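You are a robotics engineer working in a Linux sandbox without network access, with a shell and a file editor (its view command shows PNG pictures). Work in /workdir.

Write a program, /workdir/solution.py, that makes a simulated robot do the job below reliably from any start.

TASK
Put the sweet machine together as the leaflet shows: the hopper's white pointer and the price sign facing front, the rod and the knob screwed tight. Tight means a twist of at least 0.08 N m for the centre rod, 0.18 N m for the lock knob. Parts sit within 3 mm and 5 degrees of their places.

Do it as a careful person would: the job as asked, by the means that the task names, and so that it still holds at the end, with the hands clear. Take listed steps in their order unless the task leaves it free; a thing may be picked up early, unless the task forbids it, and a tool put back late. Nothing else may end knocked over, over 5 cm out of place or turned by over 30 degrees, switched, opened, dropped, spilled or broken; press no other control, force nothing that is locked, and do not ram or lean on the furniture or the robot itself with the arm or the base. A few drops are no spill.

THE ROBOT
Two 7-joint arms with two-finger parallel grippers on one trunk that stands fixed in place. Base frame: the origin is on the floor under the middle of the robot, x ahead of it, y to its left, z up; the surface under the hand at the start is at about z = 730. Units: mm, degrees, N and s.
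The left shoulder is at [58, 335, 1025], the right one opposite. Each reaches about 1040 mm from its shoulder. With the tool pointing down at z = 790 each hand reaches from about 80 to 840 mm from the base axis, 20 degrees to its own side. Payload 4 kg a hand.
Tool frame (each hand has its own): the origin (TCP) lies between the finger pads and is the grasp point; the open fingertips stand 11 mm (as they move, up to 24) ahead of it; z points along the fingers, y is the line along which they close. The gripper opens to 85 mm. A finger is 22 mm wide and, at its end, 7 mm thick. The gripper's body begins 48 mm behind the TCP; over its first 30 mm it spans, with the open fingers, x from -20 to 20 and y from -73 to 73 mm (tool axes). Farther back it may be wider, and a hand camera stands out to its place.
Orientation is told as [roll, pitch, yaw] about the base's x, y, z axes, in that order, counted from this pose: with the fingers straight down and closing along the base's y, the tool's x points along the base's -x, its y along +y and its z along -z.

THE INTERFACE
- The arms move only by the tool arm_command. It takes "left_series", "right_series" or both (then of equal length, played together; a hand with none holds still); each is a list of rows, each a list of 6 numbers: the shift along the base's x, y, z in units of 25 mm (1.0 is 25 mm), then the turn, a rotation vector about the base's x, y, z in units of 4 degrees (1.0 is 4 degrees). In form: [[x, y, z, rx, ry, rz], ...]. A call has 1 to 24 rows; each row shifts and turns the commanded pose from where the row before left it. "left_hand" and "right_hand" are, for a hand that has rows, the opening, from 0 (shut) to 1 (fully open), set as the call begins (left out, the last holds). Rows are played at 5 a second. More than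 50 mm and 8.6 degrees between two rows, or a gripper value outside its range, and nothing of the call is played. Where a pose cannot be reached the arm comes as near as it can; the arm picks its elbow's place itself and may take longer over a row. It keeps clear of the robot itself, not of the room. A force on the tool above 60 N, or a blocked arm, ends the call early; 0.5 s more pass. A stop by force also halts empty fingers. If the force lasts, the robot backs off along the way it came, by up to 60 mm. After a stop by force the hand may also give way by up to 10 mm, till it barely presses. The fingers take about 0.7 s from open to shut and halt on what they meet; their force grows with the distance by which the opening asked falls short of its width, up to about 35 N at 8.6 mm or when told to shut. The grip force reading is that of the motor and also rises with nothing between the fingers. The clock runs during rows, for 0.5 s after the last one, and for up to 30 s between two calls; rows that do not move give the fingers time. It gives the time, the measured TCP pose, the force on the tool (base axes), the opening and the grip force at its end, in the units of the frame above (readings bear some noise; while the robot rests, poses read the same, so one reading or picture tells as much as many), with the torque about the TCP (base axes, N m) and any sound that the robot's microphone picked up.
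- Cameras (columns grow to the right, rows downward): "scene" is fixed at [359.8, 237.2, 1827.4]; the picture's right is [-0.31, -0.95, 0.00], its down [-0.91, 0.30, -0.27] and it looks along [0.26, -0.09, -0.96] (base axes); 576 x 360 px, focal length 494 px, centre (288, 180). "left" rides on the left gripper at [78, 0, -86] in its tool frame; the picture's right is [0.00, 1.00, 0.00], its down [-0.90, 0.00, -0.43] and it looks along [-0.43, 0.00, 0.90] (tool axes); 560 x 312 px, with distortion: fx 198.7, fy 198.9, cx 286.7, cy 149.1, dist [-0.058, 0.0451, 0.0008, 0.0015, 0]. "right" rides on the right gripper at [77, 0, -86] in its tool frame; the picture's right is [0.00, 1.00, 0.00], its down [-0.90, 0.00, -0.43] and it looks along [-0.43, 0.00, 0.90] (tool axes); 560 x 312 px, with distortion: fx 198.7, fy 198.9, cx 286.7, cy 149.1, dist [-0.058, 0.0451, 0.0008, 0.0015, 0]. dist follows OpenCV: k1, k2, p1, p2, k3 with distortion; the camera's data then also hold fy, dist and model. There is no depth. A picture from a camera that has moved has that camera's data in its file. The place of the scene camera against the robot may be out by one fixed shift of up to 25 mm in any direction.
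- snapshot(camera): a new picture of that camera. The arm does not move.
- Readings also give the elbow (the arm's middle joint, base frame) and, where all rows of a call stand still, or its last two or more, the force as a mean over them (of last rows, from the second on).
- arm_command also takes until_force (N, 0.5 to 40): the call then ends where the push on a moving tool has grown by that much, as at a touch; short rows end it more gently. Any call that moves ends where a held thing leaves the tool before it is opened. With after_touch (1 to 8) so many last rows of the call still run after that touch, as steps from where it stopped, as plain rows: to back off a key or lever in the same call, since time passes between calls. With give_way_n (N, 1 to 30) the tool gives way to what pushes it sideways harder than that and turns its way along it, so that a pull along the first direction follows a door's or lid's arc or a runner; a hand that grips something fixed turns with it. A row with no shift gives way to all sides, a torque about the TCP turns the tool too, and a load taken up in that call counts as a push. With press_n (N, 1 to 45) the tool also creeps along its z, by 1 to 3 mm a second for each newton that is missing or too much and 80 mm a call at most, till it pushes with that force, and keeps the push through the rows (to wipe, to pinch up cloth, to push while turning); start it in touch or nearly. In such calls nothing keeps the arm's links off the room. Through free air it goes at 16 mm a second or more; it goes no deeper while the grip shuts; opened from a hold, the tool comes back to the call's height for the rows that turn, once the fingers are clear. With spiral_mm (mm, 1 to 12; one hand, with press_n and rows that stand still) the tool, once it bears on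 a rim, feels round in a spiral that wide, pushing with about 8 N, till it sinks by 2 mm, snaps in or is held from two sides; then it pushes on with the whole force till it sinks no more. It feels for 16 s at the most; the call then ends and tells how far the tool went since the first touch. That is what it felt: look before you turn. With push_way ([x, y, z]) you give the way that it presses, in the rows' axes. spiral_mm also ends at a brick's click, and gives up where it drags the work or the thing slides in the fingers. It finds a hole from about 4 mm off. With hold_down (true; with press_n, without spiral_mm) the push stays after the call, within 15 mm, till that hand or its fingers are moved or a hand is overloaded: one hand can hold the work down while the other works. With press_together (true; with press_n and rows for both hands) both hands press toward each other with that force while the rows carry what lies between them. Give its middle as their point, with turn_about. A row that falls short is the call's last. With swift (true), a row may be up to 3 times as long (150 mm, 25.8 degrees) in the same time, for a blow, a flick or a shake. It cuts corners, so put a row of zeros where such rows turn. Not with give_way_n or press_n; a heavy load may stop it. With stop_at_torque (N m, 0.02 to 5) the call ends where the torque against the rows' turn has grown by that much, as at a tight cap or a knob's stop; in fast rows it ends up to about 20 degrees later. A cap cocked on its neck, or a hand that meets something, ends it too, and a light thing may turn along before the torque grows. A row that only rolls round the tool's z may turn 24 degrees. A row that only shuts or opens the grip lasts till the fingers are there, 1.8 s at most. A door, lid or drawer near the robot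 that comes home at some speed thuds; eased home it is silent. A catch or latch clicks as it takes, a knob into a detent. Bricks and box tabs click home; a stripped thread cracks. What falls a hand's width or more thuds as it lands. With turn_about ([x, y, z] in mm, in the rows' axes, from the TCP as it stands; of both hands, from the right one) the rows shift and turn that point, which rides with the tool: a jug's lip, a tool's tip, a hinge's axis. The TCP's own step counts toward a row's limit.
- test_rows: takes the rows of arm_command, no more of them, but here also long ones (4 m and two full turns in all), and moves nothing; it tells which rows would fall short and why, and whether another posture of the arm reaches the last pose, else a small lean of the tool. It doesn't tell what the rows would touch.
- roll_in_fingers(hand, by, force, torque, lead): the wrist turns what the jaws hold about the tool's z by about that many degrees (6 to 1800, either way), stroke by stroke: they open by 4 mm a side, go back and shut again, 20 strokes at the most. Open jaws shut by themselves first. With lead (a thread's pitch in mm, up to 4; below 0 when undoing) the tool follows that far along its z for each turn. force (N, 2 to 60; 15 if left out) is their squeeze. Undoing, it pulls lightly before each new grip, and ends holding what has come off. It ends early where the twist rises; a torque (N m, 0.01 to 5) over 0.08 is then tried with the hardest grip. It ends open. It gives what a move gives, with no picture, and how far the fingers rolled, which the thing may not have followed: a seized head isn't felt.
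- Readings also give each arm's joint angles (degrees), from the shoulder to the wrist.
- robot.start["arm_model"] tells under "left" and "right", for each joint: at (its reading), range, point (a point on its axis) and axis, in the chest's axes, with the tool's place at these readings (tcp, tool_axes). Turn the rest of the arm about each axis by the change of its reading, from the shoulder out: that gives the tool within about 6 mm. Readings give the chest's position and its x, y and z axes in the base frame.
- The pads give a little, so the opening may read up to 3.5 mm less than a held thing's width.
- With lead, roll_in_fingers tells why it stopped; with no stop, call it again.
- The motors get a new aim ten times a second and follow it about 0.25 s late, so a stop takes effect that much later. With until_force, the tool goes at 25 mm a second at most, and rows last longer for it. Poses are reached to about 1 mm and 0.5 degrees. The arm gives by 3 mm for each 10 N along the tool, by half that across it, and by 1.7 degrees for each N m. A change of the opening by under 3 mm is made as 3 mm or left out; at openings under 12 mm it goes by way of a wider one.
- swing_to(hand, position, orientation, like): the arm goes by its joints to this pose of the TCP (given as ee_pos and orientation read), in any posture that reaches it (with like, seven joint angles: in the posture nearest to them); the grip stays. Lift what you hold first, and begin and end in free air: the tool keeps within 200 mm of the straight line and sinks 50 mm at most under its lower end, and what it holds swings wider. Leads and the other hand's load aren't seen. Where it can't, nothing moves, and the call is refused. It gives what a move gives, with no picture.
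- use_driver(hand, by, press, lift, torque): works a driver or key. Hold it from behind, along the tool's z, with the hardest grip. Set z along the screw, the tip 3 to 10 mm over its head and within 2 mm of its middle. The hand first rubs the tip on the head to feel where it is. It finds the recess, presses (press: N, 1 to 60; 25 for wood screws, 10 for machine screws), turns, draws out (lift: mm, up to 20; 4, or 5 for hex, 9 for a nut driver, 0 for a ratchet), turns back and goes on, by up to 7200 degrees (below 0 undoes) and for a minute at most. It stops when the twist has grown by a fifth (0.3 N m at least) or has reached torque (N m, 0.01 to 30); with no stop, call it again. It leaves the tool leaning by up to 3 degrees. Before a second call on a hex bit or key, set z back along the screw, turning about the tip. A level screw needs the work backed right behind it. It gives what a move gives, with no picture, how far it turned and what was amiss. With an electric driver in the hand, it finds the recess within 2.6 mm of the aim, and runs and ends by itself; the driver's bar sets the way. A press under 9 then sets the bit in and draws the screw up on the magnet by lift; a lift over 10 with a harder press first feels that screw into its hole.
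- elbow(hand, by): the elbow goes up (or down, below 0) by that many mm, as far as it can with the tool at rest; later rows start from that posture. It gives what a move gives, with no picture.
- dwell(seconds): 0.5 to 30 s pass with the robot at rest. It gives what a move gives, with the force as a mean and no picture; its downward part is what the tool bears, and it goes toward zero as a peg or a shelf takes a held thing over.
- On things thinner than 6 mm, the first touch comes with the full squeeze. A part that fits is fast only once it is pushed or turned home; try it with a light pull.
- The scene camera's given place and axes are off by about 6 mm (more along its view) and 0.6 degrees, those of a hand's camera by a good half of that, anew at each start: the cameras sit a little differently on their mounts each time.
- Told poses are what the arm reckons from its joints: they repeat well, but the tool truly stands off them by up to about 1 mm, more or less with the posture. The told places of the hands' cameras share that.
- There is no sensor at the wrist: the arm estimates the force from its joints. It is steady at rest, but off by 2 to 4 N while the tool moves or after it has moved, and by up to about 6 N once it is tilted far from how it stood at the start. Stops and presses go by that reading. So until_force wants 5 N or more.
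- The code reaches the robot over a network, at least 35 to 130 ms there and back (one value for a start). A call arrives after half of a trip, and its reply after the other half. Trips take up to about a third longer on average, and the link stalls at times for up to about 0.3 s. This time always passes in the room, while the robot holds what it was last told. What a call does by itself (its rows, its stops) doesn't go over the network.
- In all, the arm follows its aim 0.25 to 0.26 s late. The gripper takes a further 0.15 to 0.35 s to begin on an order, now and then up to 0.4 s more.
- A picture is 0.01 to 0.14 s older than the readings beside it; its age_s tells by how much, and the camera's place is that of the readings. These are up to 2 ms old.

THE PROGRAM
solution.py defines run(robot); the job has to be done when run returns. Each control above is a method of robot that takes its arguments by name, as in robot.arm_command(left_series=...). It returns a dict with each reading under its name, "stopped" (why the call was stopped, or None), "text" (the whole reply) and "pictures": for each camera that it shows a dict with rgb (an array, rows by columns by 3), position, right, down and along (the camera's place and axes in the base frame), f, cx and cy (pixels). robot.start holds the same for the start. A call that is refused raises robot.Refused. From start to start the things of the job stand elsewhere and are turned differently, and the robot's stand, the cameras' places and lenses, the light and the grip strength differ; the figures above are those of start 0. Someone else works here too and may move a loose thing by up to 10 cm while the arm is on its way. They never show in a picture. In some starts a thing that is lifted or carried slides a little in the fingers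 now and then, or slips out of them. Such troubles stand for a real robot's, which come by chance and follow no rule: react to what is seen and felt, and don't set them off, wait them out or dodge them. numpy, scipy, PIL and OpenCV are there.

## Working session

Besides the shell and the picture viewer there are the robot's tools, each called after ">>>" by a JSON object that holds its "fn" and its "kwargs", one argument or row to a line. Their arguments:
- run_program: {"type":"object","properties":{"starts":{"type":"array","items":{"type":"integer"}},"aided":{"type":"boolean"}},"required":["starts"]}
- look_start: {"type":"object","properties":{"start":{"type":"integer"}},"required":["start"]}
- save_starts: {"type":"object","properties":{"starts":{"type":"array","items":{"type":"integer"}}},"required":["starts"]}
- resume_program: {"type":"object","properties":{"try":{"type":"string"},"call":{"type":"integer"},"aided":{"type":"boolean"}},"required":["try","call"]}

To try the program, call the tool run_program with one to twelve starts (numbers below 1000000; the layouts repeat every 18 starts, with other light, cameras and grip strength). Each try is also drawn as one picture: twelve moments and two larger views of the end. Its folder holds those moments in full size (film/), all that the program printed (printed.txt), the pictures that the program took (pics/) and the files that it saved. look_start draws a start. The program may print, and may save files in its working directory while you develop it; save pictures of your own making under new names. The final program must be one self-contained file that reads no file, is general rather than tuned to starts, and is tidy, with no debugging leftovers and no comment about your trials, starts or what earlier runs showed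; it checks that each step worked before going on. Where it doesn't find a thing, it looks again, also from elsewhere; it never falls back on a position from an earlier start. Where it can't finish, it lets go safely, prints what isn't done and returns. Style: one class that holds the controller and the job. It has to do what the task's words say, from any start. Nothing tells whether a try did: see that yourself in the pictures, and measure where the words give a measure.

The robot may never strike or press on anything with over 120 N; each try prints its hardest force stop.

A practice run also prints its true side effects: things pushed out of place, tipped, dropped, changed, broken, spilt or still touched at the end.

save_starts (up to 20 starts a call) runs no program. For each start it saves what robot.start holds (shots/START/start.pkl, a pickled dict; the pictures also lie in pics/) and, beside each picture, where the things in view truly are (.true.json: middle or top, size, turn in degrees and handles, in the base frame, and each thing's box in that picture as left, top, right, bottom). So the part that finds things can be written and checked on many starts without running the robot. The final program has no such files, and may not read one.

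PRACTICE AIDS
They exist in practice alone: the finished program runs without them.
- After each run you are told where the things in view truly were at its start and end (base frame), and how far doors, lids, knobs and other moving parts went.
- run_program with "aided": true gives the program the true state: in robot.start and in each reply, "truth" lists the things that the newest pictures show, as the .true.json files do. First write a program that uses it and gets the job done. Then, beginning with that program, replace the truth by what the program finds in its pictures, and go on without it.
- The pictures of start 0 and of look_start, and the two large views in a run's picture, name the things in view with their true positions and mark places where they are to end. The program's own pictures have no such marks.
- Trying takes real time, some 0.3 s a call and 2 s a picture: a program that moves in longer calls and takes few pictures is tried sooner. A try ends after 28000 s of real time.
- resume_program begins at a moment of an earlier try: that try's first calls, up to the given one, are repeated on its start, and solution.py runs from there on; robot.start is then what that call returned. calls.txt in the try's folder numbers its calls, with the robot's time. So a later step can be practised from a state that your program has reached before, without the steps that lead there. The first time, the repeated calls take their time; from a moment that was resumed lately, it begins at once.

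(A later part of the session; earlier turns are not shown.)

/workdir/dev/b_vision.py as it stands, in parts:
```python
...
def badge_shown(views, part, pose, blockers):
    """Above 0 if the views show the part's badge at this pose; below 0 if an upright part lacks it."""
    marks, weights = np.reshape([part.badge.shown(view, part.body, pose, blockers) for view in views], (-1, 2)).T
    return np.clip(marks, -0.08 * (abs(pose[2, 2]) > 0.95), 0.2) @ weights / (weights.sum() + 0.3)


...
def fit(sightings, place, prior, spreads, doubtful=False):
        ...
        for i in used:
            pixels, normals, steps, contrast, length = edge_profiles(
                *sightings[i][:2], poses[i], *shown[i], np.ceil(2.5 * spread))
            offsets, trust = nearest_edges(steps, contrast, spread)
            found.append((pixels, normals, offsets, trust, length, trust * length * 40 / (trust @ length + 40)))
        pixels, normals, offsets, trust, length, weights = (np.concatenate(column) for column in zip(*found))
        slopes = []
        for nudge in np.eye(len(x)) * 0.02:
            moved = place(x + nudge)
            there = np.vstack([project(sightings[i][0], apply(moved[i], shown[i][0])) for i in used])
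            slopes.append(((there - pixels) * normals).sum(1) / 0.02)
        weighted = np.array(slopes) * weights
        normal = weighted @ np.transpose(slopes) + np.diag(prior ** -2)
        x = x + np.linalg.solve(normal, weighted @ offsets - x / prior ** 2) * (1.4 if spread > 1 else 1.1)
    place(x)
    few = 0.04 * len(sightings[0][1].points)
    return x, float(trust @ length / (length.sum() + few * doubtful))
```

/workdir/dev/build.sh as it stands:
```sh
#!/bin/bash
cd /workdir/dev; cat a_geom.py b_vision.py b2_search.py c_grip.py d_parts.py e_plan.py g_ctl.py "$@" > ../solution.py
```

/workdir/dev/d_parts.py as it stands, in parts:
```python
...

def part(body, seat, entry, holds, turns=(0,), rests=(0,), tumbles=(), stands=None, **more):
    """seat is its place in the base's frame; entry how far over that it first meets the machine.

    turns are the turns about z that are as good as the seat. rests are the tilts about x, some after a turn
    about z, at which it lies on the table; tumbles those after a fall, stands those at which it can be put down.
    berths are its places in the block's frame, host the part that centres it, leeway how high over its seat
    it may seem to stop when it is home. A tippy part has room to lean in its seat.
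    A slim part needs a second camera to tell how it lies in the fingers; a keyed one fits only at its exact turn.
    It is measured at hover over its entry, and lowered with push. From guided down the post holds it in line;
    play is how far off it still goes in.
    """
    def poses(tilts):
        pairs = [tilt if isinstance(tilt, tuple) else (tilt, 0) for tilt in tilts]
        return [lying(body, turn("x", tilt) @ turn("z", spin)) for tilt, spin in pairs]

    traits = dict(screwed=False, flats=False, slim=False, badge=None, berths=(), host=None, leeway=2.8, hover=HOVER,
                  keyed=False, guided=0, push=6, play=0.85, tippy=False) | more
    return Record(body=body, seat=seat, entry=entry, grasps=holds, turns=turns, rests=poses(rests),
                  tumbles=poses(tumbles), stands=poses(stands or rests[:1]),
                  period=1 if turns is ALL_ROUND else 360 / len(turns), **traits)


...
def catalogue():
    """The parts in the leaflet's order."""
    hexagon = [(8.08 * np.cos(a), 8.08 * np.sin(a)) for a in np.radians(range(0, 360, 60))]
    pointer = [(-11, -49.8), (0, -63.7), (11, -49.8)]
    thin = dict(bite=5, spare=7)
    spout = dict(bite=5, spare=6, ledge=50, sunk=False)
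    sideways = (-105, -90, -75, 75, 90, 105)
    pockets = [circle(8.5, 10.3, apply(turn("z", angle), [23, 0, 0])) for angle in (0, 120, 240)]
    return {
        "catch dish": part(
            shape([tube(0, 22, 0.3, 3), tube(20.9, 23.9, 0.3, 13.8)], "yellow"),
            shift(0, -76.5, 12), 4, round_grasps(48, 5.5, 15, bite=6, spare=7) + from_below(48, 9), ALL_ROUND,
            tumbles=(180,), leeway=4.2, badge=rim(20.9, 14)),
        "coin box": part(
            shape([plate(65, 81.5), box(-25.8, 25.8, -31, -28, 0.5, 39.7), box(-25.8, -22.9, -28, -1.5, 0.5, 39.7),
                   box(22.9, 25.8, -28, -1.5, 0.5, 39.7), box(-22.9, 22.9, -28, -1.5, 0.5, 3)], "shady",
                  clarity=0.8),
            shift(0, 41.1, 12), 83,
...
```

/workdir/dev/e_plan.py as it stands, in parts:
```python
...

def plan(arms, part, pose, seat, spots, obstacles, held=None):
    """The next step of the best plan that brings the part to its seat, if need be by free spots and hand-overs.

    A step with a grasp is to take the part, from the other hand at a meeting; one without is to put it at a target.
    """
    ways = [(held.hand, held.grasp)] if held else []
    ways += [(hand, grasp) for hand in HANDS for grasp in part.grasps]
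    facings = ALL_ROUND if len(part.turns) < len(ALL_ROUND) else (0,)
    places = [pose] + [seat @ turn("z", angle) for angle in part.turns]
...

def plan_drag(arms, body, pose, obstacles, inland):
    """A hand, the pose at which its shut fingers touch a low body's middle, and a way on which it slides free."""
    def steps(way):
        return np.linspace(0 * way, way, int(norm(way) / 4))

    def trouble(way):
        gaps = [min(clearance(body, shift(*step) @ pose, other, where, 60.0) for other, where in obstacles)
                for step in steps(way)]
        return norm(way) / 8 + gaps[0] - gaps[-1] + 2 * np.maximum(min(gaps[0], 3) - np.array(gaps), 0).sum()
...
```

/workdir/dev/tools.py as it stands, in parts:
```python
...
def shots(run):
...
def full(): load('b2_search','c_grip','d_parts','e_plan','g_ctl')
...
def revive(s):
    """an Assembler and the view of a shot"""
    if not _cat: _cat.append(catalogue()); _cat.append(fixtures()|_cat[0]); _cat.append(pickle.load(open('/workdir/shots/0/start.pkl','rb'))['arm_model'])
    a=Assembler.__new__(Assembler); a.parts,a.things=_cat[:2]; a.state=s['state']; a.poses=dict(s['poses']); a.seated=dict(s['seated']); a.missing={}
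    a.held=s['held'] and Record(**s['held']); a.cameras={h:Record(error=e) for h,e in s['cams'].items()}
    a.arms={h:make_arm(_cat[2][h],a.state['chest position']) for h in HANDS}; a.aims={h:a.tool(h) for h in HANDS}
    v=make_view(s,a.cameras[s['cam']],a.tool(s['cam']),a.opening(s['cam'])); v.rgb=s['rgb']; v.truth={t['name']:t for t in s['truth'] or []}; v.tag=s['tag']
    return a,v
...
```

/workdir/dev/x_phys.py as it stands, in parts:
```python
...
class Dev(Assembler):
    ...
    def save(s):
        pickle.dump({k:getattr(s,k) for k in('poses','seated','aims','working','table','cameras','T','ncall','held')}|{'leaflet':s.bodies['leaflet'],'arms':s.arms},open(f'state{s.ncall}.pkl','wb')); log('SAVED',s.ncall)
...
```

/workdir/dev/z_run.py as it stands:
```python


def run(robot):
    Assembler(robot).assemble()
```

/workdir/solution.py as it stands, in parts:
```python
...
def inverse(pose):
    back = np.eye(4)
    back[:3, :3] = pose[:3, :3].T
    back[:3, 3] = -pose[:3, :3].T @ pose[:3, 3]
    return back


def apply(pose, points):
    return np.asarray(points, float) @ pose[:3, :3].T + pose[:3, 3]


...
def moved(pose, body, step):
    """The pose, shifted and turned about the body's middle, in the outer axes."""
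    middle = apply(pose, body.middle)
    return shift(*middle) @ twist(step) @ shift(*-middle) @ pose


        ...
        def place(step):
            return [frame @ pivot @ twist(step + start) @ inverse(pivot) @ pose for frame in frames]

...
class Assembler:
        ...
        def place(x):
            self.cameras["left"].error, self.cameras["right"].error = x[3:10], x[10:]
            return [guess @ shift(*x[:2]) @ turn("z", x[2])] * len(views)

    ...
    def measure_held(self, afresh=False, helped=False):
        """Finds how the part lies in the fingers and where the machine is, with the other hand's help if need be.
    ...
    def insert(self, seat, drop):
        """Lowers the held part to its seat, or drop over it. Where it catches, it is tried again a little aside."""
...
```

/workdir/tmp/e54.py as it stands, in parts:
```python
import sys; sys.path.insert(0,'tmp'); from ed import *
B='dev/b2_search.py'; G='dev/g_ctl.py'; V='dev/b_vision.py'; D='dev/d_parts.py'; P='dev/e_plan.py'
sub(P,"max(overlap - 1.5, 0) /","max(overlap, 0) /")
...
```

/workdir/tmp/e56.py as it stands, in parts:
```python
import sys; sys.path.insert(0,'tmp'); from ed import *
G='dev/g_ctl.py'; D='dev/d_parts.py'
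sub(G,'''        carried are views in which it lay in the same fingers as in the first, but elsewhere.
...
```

```bash
cd /workdir && export OMP_NUM_THREADS=1; cat > tmp/e57.py <<'E'
import sys,re; sys.path.insert(0,'tmp'); from ed import *
D='dev/d_parts.py'; P='dev/e_plan.py'; V='dev/b_vision.py'
sub(D,'": part(','": make_part(',0); sub(D,'def part(','def make_part(')
s=open(P).read(); i=s.index('def plan(arms'); j=s.index('def plan_drag')
b=re.sub(r'\bsame\b','kind',s[i:j]); open(P,'w').write(s[:i]+b+s[j:])
sub(V,'moved = place(x + nudge)','nudged = place(x + nudge)'); sub(V,'apply(moved[i],','apply(nudged[i],')
E
python tmp/e57.py; dev/build.sh z_run.py; awk 'length>120{print FNR}' solution.py; python - <<'E'
import sys; sys.path.insert(0,'dev'); import tools; tools.full(); from tools import *
S=shots('035_start59'); a,v=revive(S[128]); a.poses['base']=S[125]['poses']['base']; old=a.poses['base']; w=revive(S[129])[1]
a.look=lambda h:v; a.look_from=lambda *k:(print('helped'),[w])[1]; a.held.grasp=Record(pose=inverse(a.held.offset))
a.measure_held(); print(old[:2,3],a.poses['base'][:2,3],w.truth['centre rod']['centre'])
print(badge_shown([],a.parts['catch dish'],old,[]))
E
python tmp/p.py "(5,)"; python -c "import solution" ; rm -rf __pycache__; md5sum solution.py
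```

```text
[717.64  86.47] [717.37  86.21] [718.0, 86.0, 923.0]
0.0
start 5 | coin plate taker HO>l IN 1s
ffe9b8ca607e9aa54110c4b9c96f2af4  solution.py
```

```bash
cd /workdir && export OMP_NUM_THREADS=1; python - <<'E'
import sys; sys.path.insert(0,'dev'); import tools; tools.full(); from tools import *
S=shots('035_start59'); a,v=revive(S[125]); old=a.poses['base']; w=revive(S[129])[1]
a.look=lambda h:v; a.look_from=lambda *k:(print('helped'),[w])[1]; a.held.grasp=Record(pose=inverse(a.held.offset))
a.measure_held(); print(old[:2,3],a.poses['base'][:2,3],w.truth['centre rod']['centre'])
E
cp solution.py tmp/final1.py
```

```text
helped
[717.64  86.47] [717.68  87.6 ] [718.0, 86.0, 923.0]
```

>>> {"fn": "run_program", "kwargs": {
  "starts": [100,101,102,103,104,105]
}}

```text
start 100: the program ran to its end; ended at 2072 s after 1101 calls; force stops 0; side effects: none; picture: runs/036_start100/film.png
truly, at the start (base frame, mm): sweet machine base middle [666.0, 25.0, 805.0], turned -95.0 degrees; coin box middle [655.0, -439.0, 770.0], turned -180.0 degrees; catch dish middle [497.0, -57.0, 737.0], turned 108.0 degrees; chute plate middle [599.0, -180.0, 739.0], turned 101.0 degrees; coin plate middle [500.0, -152.0, 739.0], turned 19.0 degrees; price sign middle [549.0, -303.0, 768.0], turned -83.0 degrees; hopper middle [678.0, 346.0, 750.0], turned -73.0 degrees; dosing wheel middle [750.0, -348.0, 741.0], turned -22.0 degrees; stirrer middle [477.0, 89.0, 738.0], turned -84.0 degrees; large ring middle [609.0, 537.0, 738.0], turned -13.0 degrees; globe middle [680.0, 206.0, 777.0], turned -91.0 degrees; small ring middle [531.0, 372.0, 737.0], turned -67.0 degrees; domed lid middle [830.0, -160.0, 743.0], turned -90.0 degrees; centre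 rod middle [602.0, -297.0, 789.0], turned -83.0 degrees; lock knob middle [512.0, 8.0, 740.0], turned -91.0 degrees; parts block middle [530.0, -306.0, 743.0], turned -83.0 degrees
truly, at the end (base frame, mm): sweet machine base middle [666.0, 25.0, 805.0], turned -96.0 degrees; catch dish middle [618.0, 60.0, 749.0], turned 72.0 degrees; chute plate middle [642.0, 57.0, 761.0], turned -96.0 degrees; coin plate middle [646.0, 56.0, 801.0], turned -96.0 degrees; price sign middle [635.0, -30.0, 769.0], turned -95.0 degrees; hopper middle [686.0, 53.0, 839.0], turned -96.0 degrees; dosing wheel middle [694.0, 52.0, 842.0], turned 25.0 degrees; stirrer middle [693.0, 51.0, 861.0], turned -6.0 degrees; large ring middle [693.0, 53.0, 839.0], turned -96.0 degrees; globe middle [693.0, 52.0, 894.0], turned -81.0 degrees; small ring middle [693.0, 53.0, 937.0], turned -165.0 degrees; domed lid middle [693.0, 52.0, 951.0], turned -81.0 degrees; centre rod middle [694.0, 52.0, 923.0], turned -21.0 degrees; lock knob middle [694.0, 52.0, 975.0], turned -159.0 degrees; clothes peg middle [550.0, -680.0, 728.0], turned -70.0 degrees; parts block middle [529.0, -306.0, 743.0], turned -84.0 degrees
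The sweet machine is together.

start 101: the program ran to its end; ended at 1999 s after 1042 calls; force stops 0; side effects: none; picture: runs/036_start101/film.png
truly, at the start (base frame, mm): sweet machine base middle [522.0, -187.0, 805.0], turned -180.0 degrees; coin box middle [406.0, -309.0, 770.0], turned -174.0 degrees; catch dish middle [328.0, -220.0, 737.0], turned -144.0 degrees; chute plate middle [319.0, -538.0, 739.0], turned -158.0 degrees; coin plate middle [556.0, -382.0, 739.0], turned -145.0 degrees; price sign middle [437.0, -465.0, 768.0], turned -90.0 degrees; hopper middle [649.0, 272.0, 750.0], turned -92.0 degrees; dosing wheel middle [624.0, -542.0, 741.0], turned -109.0 degrees; stirrer middle [312.0, 194.0, 738.0], turned 110.0 degrees; large ring middle [470.0, 237.0, 738.0], turned -166.0 degrees; globe middle [471.0, 32.0, 777.0], turned 89.0 degrees; small ring middle [299.0, -6.0, 737.0], turned 88.0 degrees; domed lid middle [708.0, -421.0, 743.0], turned 106.0 degrees; centre rod middle [490.0, -465.0, 789.0], turned -90.0 degrees; lock knob middle [321.0, -113.0, 740.0], turned 73.0 degrees; parts block middle [417.0, -465.0, 743.0], turned -90.0 degrees
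truly, at the end (base frame, mm): sweet machine base middle [522.0, -187.0, 805.0], turned -180.0 degrees; coin box middle [553.0, -238.0, 782.0], turned -180.0 degrees; catch dish middle [552.0, -136.0, 749.0], turned -99.0 degrees; chute plate middle [552.0, -160.0, 761.0], turned -180.0 degrees; coin plate middle [552.0, -164.0, 801.0], turned -180.0 degrees; price sign middle [466.0, -163.0, 769.0], turned -179.0 degrees; hopper middle [553.0, -204.0, 839.0], turned -180.0 degrees; dosing wheel middle [553.0, -212.0, 842.0], turned -60.0 degrees; stirrer middle [553.0, -212.0, 861.0], turned -92.0 degrees; large ring middle [554.0, -212.0, 839.0], turned 15.0 degrees; globe middle [553.0, -211.0, 894.0], turned -88.0 degrees; small ring middle [553.0, -212.0, 937.0], turned -92.0 degrees; domed lid middle [552.0, -212.0, 951.0], turned -75.0 degrees; centre rod middle [553.0, -212.0, 923.0], turned 179.0 degrees; lock knob middle [553.0, -212.0, 975.0], turned -126.0 degrees; red tape gun middle [461.0, 569.0, 759.0], turned 10.0 degrees
chute plate: it slipped from the fingers; trying again
hopper: it is not where it was; trying again
stirrer: it does not sit right; trying again
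The sweet machine is together.

start 102: the program ran to its end; ended at 2194 s after 1150 calls; force stops 0; side effects: none; picture: runs/036_start102/film.png
truly, at the start (base frame, mm): sweet machine base middle [471.0, -114.0, 805.0], turned -98.0 degrees; coin box middle [313.0, -180.0, 770.0], turned -177.0 degrees; catch dish middle [291.0, -324.0, 737.0], turned 154.0 degrees; chute plate middle [695.0, -330.0, 739.0], turned 153.0 degrees; coin plate middle [374.0, -541.0, 739.0], turned 52.0 degrees; price sign middle [387.0, -415.0, 768.0], turned -90.0 degrees; hopper middle [515.0, 280.0, 750.0], turned 2.0 degrees; dosing wheel middle [573.0, -476.0, 741.0], turned -25.0 degrees; stirrer middle [279.0, -85.0, 738.0], turned 84.0 degrees; large ring middle [405.0, 411.0, 738.0], turned 2.0 degrees; globe middle [475.0, 101.0, 777.0], turned -69.0 degrees; small ring middle [296.0, 195.0, 737.0], turned 19.0 degrees; domed lid middle [514.0, -292.0, 743.0], turned -45.0 degrees; centre rod middle [440.0, -415.0, 789.0], turned -90.0 degrees; lock knob middle [305.0, 41.0, 740.0], turned -3.0 degrees; parts block middle [367.0, -415.0, 743.0], turned -90.0 degrees
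truly, at the end (base frame, mm): sweet machine base middle [471.0, -114.0, 805.0], turned -98.0 degrees; catch dish middle [425.0, -78.0, 749.0], turned -80.0 degrees; chute plate middle [449.0, -80.0, 761.0], turned -98.0 degrees; coin plate middle [453.0, -82.0, 801.0], turned -98.0 degrees; price sign middle [439.0, -167.0, 769.0], turned -97.0 degrees; hopper middle [494.0, -88.0, 839.0], turned -98.0 degrees; dosing wheel middle [501.0, -88.0, 842.0], turned 141.0 degrees; stirrer middle [501.0, -88.0, 861.0], turned 82.0 degrees; large ring middle [500.0, -89.0, 839.0], turned -97.0 degrees; globe middle [501.0, -88.0, 894.0], turned -168.0 degrees; small ring middle [500.0, -88.0, 937.0], turned -110.0 degrees; domed lid middle [501.0, -87.0, 951.0], turned -146.0 degrees; centre rod middle [500.0, -88.0, 923.0], turned -72.0 degrees; lock knob middle [500.0, -88.0, 975.0], turned 151.0 degrees; red tape gun middle [411.0, 619.0, 759.0], turned 10.0 degrees; parts block middle [366.0, -415.0, 743.0], turned -90.0 degrees
coin plate: it slipped from the fingers; trying again
The sweet machine is together.

start 103: the program ran to its end; ended at 1782 s after 991 calls; force stops 0; side effects: none; picture: runs/036_start103/film.png
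truly, at the start (base frame, mm): sweet machine base middle [605.0, -92.0, 805.0], turned 149.0 degrees; coin box middle [520.0, -250.0, 770.0], turned -26.0 degrees; catch dish middle [434.0, 196.0, 737.0], turned -103.0 degrees; chute plate middle [648.0, -337.0, 739.0], turned -117.0 degrees; coin plate middle [382.0, -152.0, 739.0], turned -88.0 degrees; price sign middle [537.0, -415.0, 768.0], turned -90.0 degrees; hopper middle [661.0, 256.0, 750.0], turned 12.0 degrees; dosing wheel middle [532.0, -511.0, 741.0], turned -2.0 degrees; stirrer middle [420.0, -55.0, 738.0], turned 78.0 degrees; large ring middle [501.0, 390.0, 738.0], turned -133.0 degrees; globe middle [640.0, 111.0, 777.0], turned -89.0 degrees; small ring middle [503.0, 88.0, 737.0], turned -82.0 degrees; domed lid middle [767.0, -424.0, 743.0], turned -135.0 degrees; centre rod middle [590.0, -415.0, 789.0], turned -90.0 degrees; lock knob middle [454.0, -131.0, 740.0], turned 76.0 degrees; parts block middle [517.0, -415.0, 743.0], turned -90.0 degrees
truly, at the end (base frame, mm): sweet machine base middle [605.0, -93.0, 805.0], turned 149.0 degrees; coin box middle [605.0, -153.0, 782.0], turned 149.0 degrees; catch dish middle [657.0, -65.0, 749.0], turned 121.0 degrees; chute plate middle [645.0, -85.0, 761.0], turned 149.0 degrees; coin plate middle [643.0, -89.0, 801.0], turned 149.0 degrees; price sign middle [569.0, -42.0, 769.0], turned 150.0 degrees; hopper middle [621.0, -124.0, 839.0], turned 149.0 degrees; dosing wheel middle [619.0, -129.0, 842.0], turned 149.0 degrees; stirrer middle [618.0, -130.0, 861.0], turned 59.0 degrees; large ring middle [618.0, -131.0, 839.0], turned 77.0 degrees; globe middle [618.0, -129.0, 894.0], turned -151.0 degrees; small ring middle [617.0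, -130.0, 937.0], turned 81.0 degrees; domed lid middle [618.0, -129.0, 951.0], turned 148.0 degrees; centre rod middle [618.0, -130.0, 923.0], turned 151.0 degrees; lock knob middle [618.0, -130.0, 975.0], turned 70.0 degrees; parts block middle [517.0, -415.0, 743.0], turned -90.0 degrees
The sweet machine is together.

start 104: the program ran to its end; ended at 1837 s after 991 calls; force stops 0; side effects: none; picture: runs/036_start104/film.png
truly, at the start (base frame, mm): sweet machine base middle [577.0, -129.0, 805.0], turned 180.0 degrees; coin box middle [529.0, -511.0, 770.0], turned -13.0 degrees; catch dish middle [499.0, -296.0, 737.0], turned 22.0 degrees; chute plate middle [394.0, -517.0, 739.0], turned 105.0 degrees; coin plate middle [665.0, -449.0, 739.0], turned -8.0 degrees; price sign middle [529.0, -412.0, 768.0], turned -89.0 degrees; hopper middle [704.0, 264.0, 750.0], turned -33.0 degrees; dosing wheel middle [828.0, -450.0, 741.0], turned 173.0 degrees; stirrer middle [433.0, -54.0, 738.0], turned 5.0 degrees; large ring middle [502.0, 300.0, 738.0], turned 45.0 degrees; globe middle [637.0, 76.0, 777.0], turned 88.0 degrees; small ring middle [454.0, 151.0, 737.0], turned -31.0 degrees; domed lid middle [597.0, -311.0, 743.0], turned 90.0 degrees; centre rod middle [582.0, -412.0, 789.0], turned -89.0 degrees; lock knob middle [453.0, -181.0, 740.0], turned -171.0 degrees; parts block middle [509.0, -413.0, 743.0], turned -89.0 degrees
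truly, at the end (base frame, mm): sweet machine base middle [577.0, -129.0, 805.0], turned 180.0 degrees; coin box middle [607.0, -181.0, 782.0], turned 180.0 degrees; catch dish middle [608.0, -78.0, 749.0], turned -98.0 degrees; chute plate middle [608.0, -102.0, 761.0], turned 180.0 degrees; coin plate middle [607.0, -107.0, 801.0], turned 180.0 degrees; price sign middle [520.0, -104.0, 769.0], turned -179.0 degrees; hopper middle [607.0, -147.0, 839.0], turned -180.0 degrees; dosing wheel middle [608.0, -155.0, 842.0], turned -180.0 degrees; stirrer middle [607.0, -155.0, 861.0], turned -90.0 degrees; large ring middle [606.0, -154.0, 839.0], turned -136.0 degrees; globe middle [607.0, -155.0, 894.0], turned -3.0 degrees; small ring middle [606.0, -155.0, 937.0], turned -137.0 degrees; domed lid middle [607.0, -154.0, 951.0], turned -91.0 degrees; centre rod middle [607.0, -154.0, 923.0], turned 179.0 degrees; lock knob middle [607.0, -154.0, 975.0], turned 39.0 degrees; parts block middle [508.0, -413.0, 743.0], turned -90.0 degrees
globe: it is not where it was; trying again
The sweet machine is together.

start 105: the program ran to its end; ended at 2168 s after 1169 calls; force stops 0; side effects: none; picture: runs/036_start105/film.png
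truly, at the start (base frame, mm): sweet machine base middle [616.0, -21.0, 805.0], turned -105.0 degrees; coin box middle [811.0, -290.0, 770.0], turned -107.0 degrees; catch dish middle [468.0, -111.0, 737.0], turned -67.0 degrees; chute plate middle [402.0, -414.0, 739.0], turned -144.0 degrees; coin plate middle [385.0, -200.0, 739.0], turned -116.0 degrees; price sign middle [537.0, -315.0, 768.0], turned -90.0 degrees; hopper middle [668.0, 440.0, 750.0], turned -148.0 degrees; dosing wheel middle [797.0, -400.0, 741.0], turned 135.0 degrees; stirrer middle [444.0, 53.0, 738.0], turned -50.0 degrees; large ring middle [452.0, 361.0, 738.0], turned -89.0 degrees; globe middle [632.0, 211.0, 777.0], turned -77.0 degrees; small ring middle [461.0, 205.0, 737.0], turned -172.0 degrees; domed lid middle [591.0, -213.0, 743.0], turned 91.0 degrees; centre rod middle [590.0, -315.0, 789.0], turned -90.0 degrees; lock knob middle [469.0, -39.0, 740.0], turned 138.0 degrees; leaflet middle [854.0, 138.0, 863.0], turned -89.0 degrees
truly, at the end (base frame, mm): sweet machine base middle [616.0, -21.0, 805.0], turned -106.0 degrees; catch dish middle [575.0, 22.0, 749.0], turned -157.0 degrees; chute plate middle [599.0, 15.0, 761.0], turned -106.0 degrees; coin plate middle [603.0, 13.0, 801.0], turned -106.0 degrees; price sign middle [577.0, -69.0, 769.0], turned -105.0 degrees; hopper middle [642.0, 3.0, 839.0], turned -106.0 degrees; dosing wheel middle [649.0, 1.0, 842.0], turned 134.0 degrees; stirrer middle [649.0, 1.0, 861.0], turned -107.0 degrees; large ring middle [650.0, 2.0, 839.0], turned 47.0 degrees; globe middle [650.0, 2.0, 894.0], turned 13.0 degrees; small ring middle [650.0, 2.0, 937.0], turned -69.0 degrees; domed lid middle [649.0, 2.0, 951.0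], turned 43.0 degrees; centre rod middle [648.0, 1.0, 923.0], turned -91.0 degrees; lock knob middle [648.0, 1.0, 975.0], turned 44.0 degrees; clothes peg middle [500.0, -680.0, 728.0], turned -70.0 degrees; parts block middle [517.0, -315.0, 743.0], turned -90.0 degrees
price sign: it does not sit right; trying again
dosing wheel: it slipped from the fingers; trying again
The sweet machine is together.
```

```bash
cd /workdir; md5sum solution.py tmp/final1.py; ls runs/036_start100 runs/036_start100/film; ls runs/036_start100/pics | tail -4; ls runs/036_start100/pics | wc -l; tail -30 runs/036_start100/calls.txt | cut -c1-90 | grep -c snapshot
```

```text
ffe9b8ca607e9aa54110c4b9c96f2af4  solution.py
ffe9b8ca607e9aa54110c4b9c96f2af4  tmp/final1.py
runs/036_start100:
calls.txt
film
film.png
pics
printed.txt
solution.py

runs/036_start100/film:
00_0s.png
01_48s.png
02_96s.png
03_202s.png
04_325s.png
05_509s.png
06_700s.png
07_960s.png
08_1185s.png
09_1463s.png
10_1712s.png
11_2072s.png
949_left.json
949_left.png
952_left.json
952_left.png
300
7
```

View /workdir/runs/036_start101/film.png

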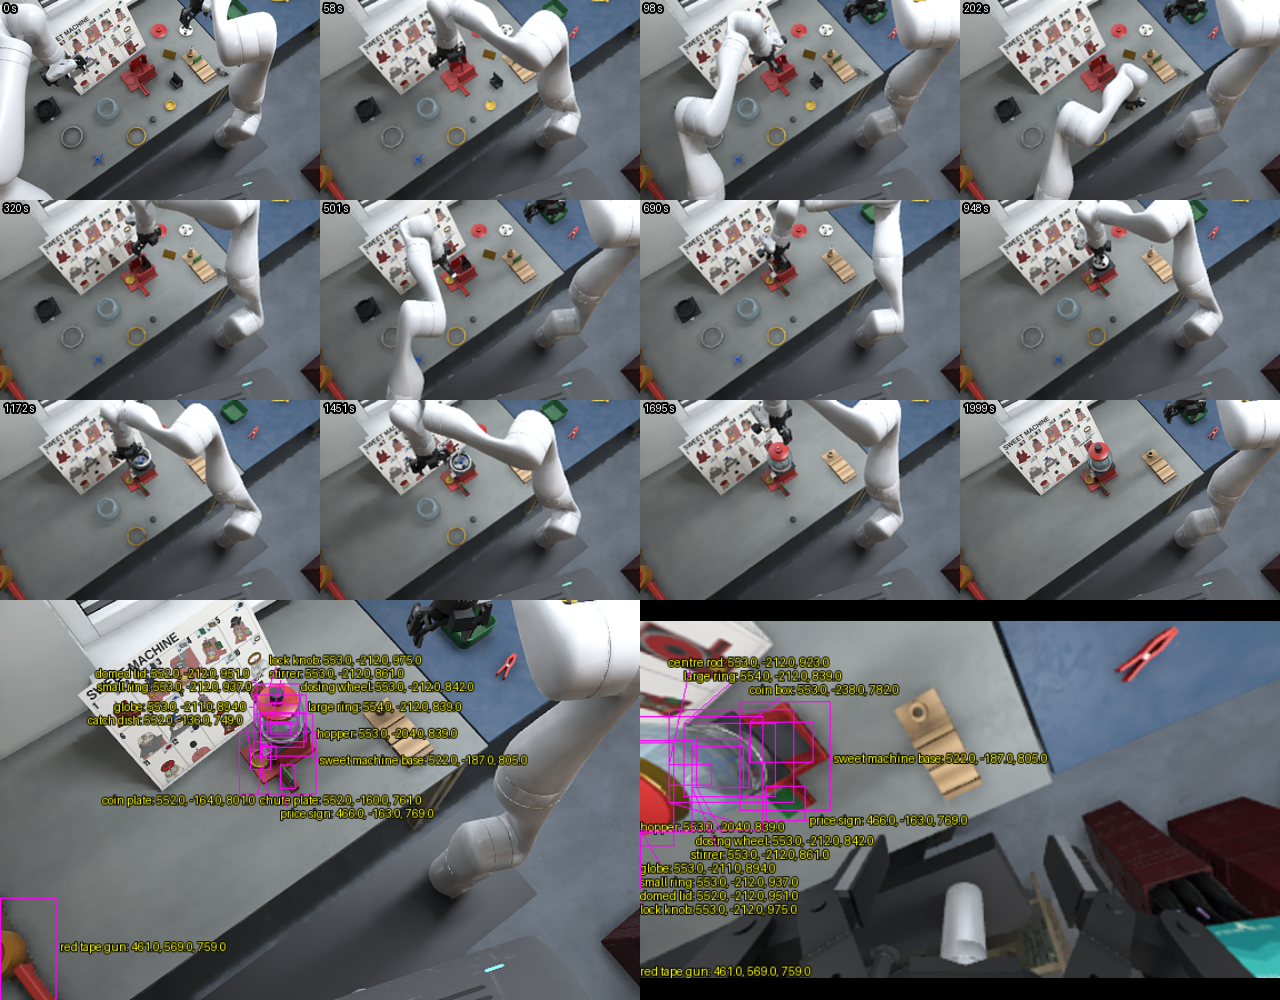

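```bash
cd /workdir && md5sum solution.py tmp/final1.py && wc solution.py && for s in 100 101 102 103 104 105; do echo $s; ls runs/036_start$s/pics/*.png | xargs -n1 basename | sort -n | tail -8 | tr '\n' ' '; echo; tail -5 runs/036_start$s/printed.txt; done
```

```text
ffe9b8ca607e9aa54110c4b9c96f2af4  solution.py
ffe9b8ca607e9aa54110c4b9c96f2af4  tmp/final1.py
  2323  14995 121614 solution.py
100
952_left.png 1143_left.png 1149_left.png 1151_left.png 1154_left.png 1156_left.png 1159_left.png 1163_left.png 
The sweet machine is together.
101
950_right.png 1085_right.png 1090_right.png 1092_right.png 1096_right.png 1098_right.png 1101_right.png 1104_right.png 
chute plate: it slipped from the fingers; trying again
hopper: it is not where it was; trying again
stirrer: it does not sit right; trying again
The sweet machine is together.
102
1192_right.png 1196_right.png 1200_right.png 1202_right.png 1205_right.png 1207_right.png 1210_right.png 1214_right.png 
coin plate: it slipped from the fingers; trying again
The sweet machine is together.
103
885_right.png 1033_right.png 1038_right.png 1040_right.png 1043_right.png 1045_right.png 1048_right.png 1051_right.png 
The sweet machine is together.
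104
901_right.png 1032_right.png 1038_right.png 1040_right.png 1043_right.png 1045_right.png 1048_right.png 1051_right.png 
globe: it is not where it was; trying again
The sweet machine is together.
105
1042_right.png 1213_right.png 1218_right.png 1220_right.png 1223_right.png 1225_right.png 1228_right.png 1232_right.png 
price sign: it does not sit right; trying again
dosing wheel: it slipped from the fingers; trying again
The sweet machine is together.
```

```bash
cd /workdir && cat > tmp/mont.py <<'E'
import sys,glob,os
from PIL import Image, ImageDraw
run=sys.argv[1]; starts=sys.argv[2].split(','); idx=[int(i) for i in sys.argv[3].split(',')]
W,H=560,312
im=Image.new('RGB',(W*len(idx),H*len(starts)))
for r,s in enumerate(starts):
    fs=sorted(glob.glob(f'runs/{run}_start{s}/pics/*.png'),key=lambda f:int(os.path.basename(f).split('_')[0]))
    for c,i in enumerate(idx):
        p=Image.open(fs[i]).convert('RGB'); ImageDraw.Draw(p).text((4,4),s+' '+os.path.basename(fs[i]),fill=(255,255,0))
        im.paste(p,(c*W,r*H))
im.save('tmp/mont.png')
E
python3 tmp/mont.py 036 100,101,102,103,104,105 -6,-4,-1
```

```text
(no output)
```

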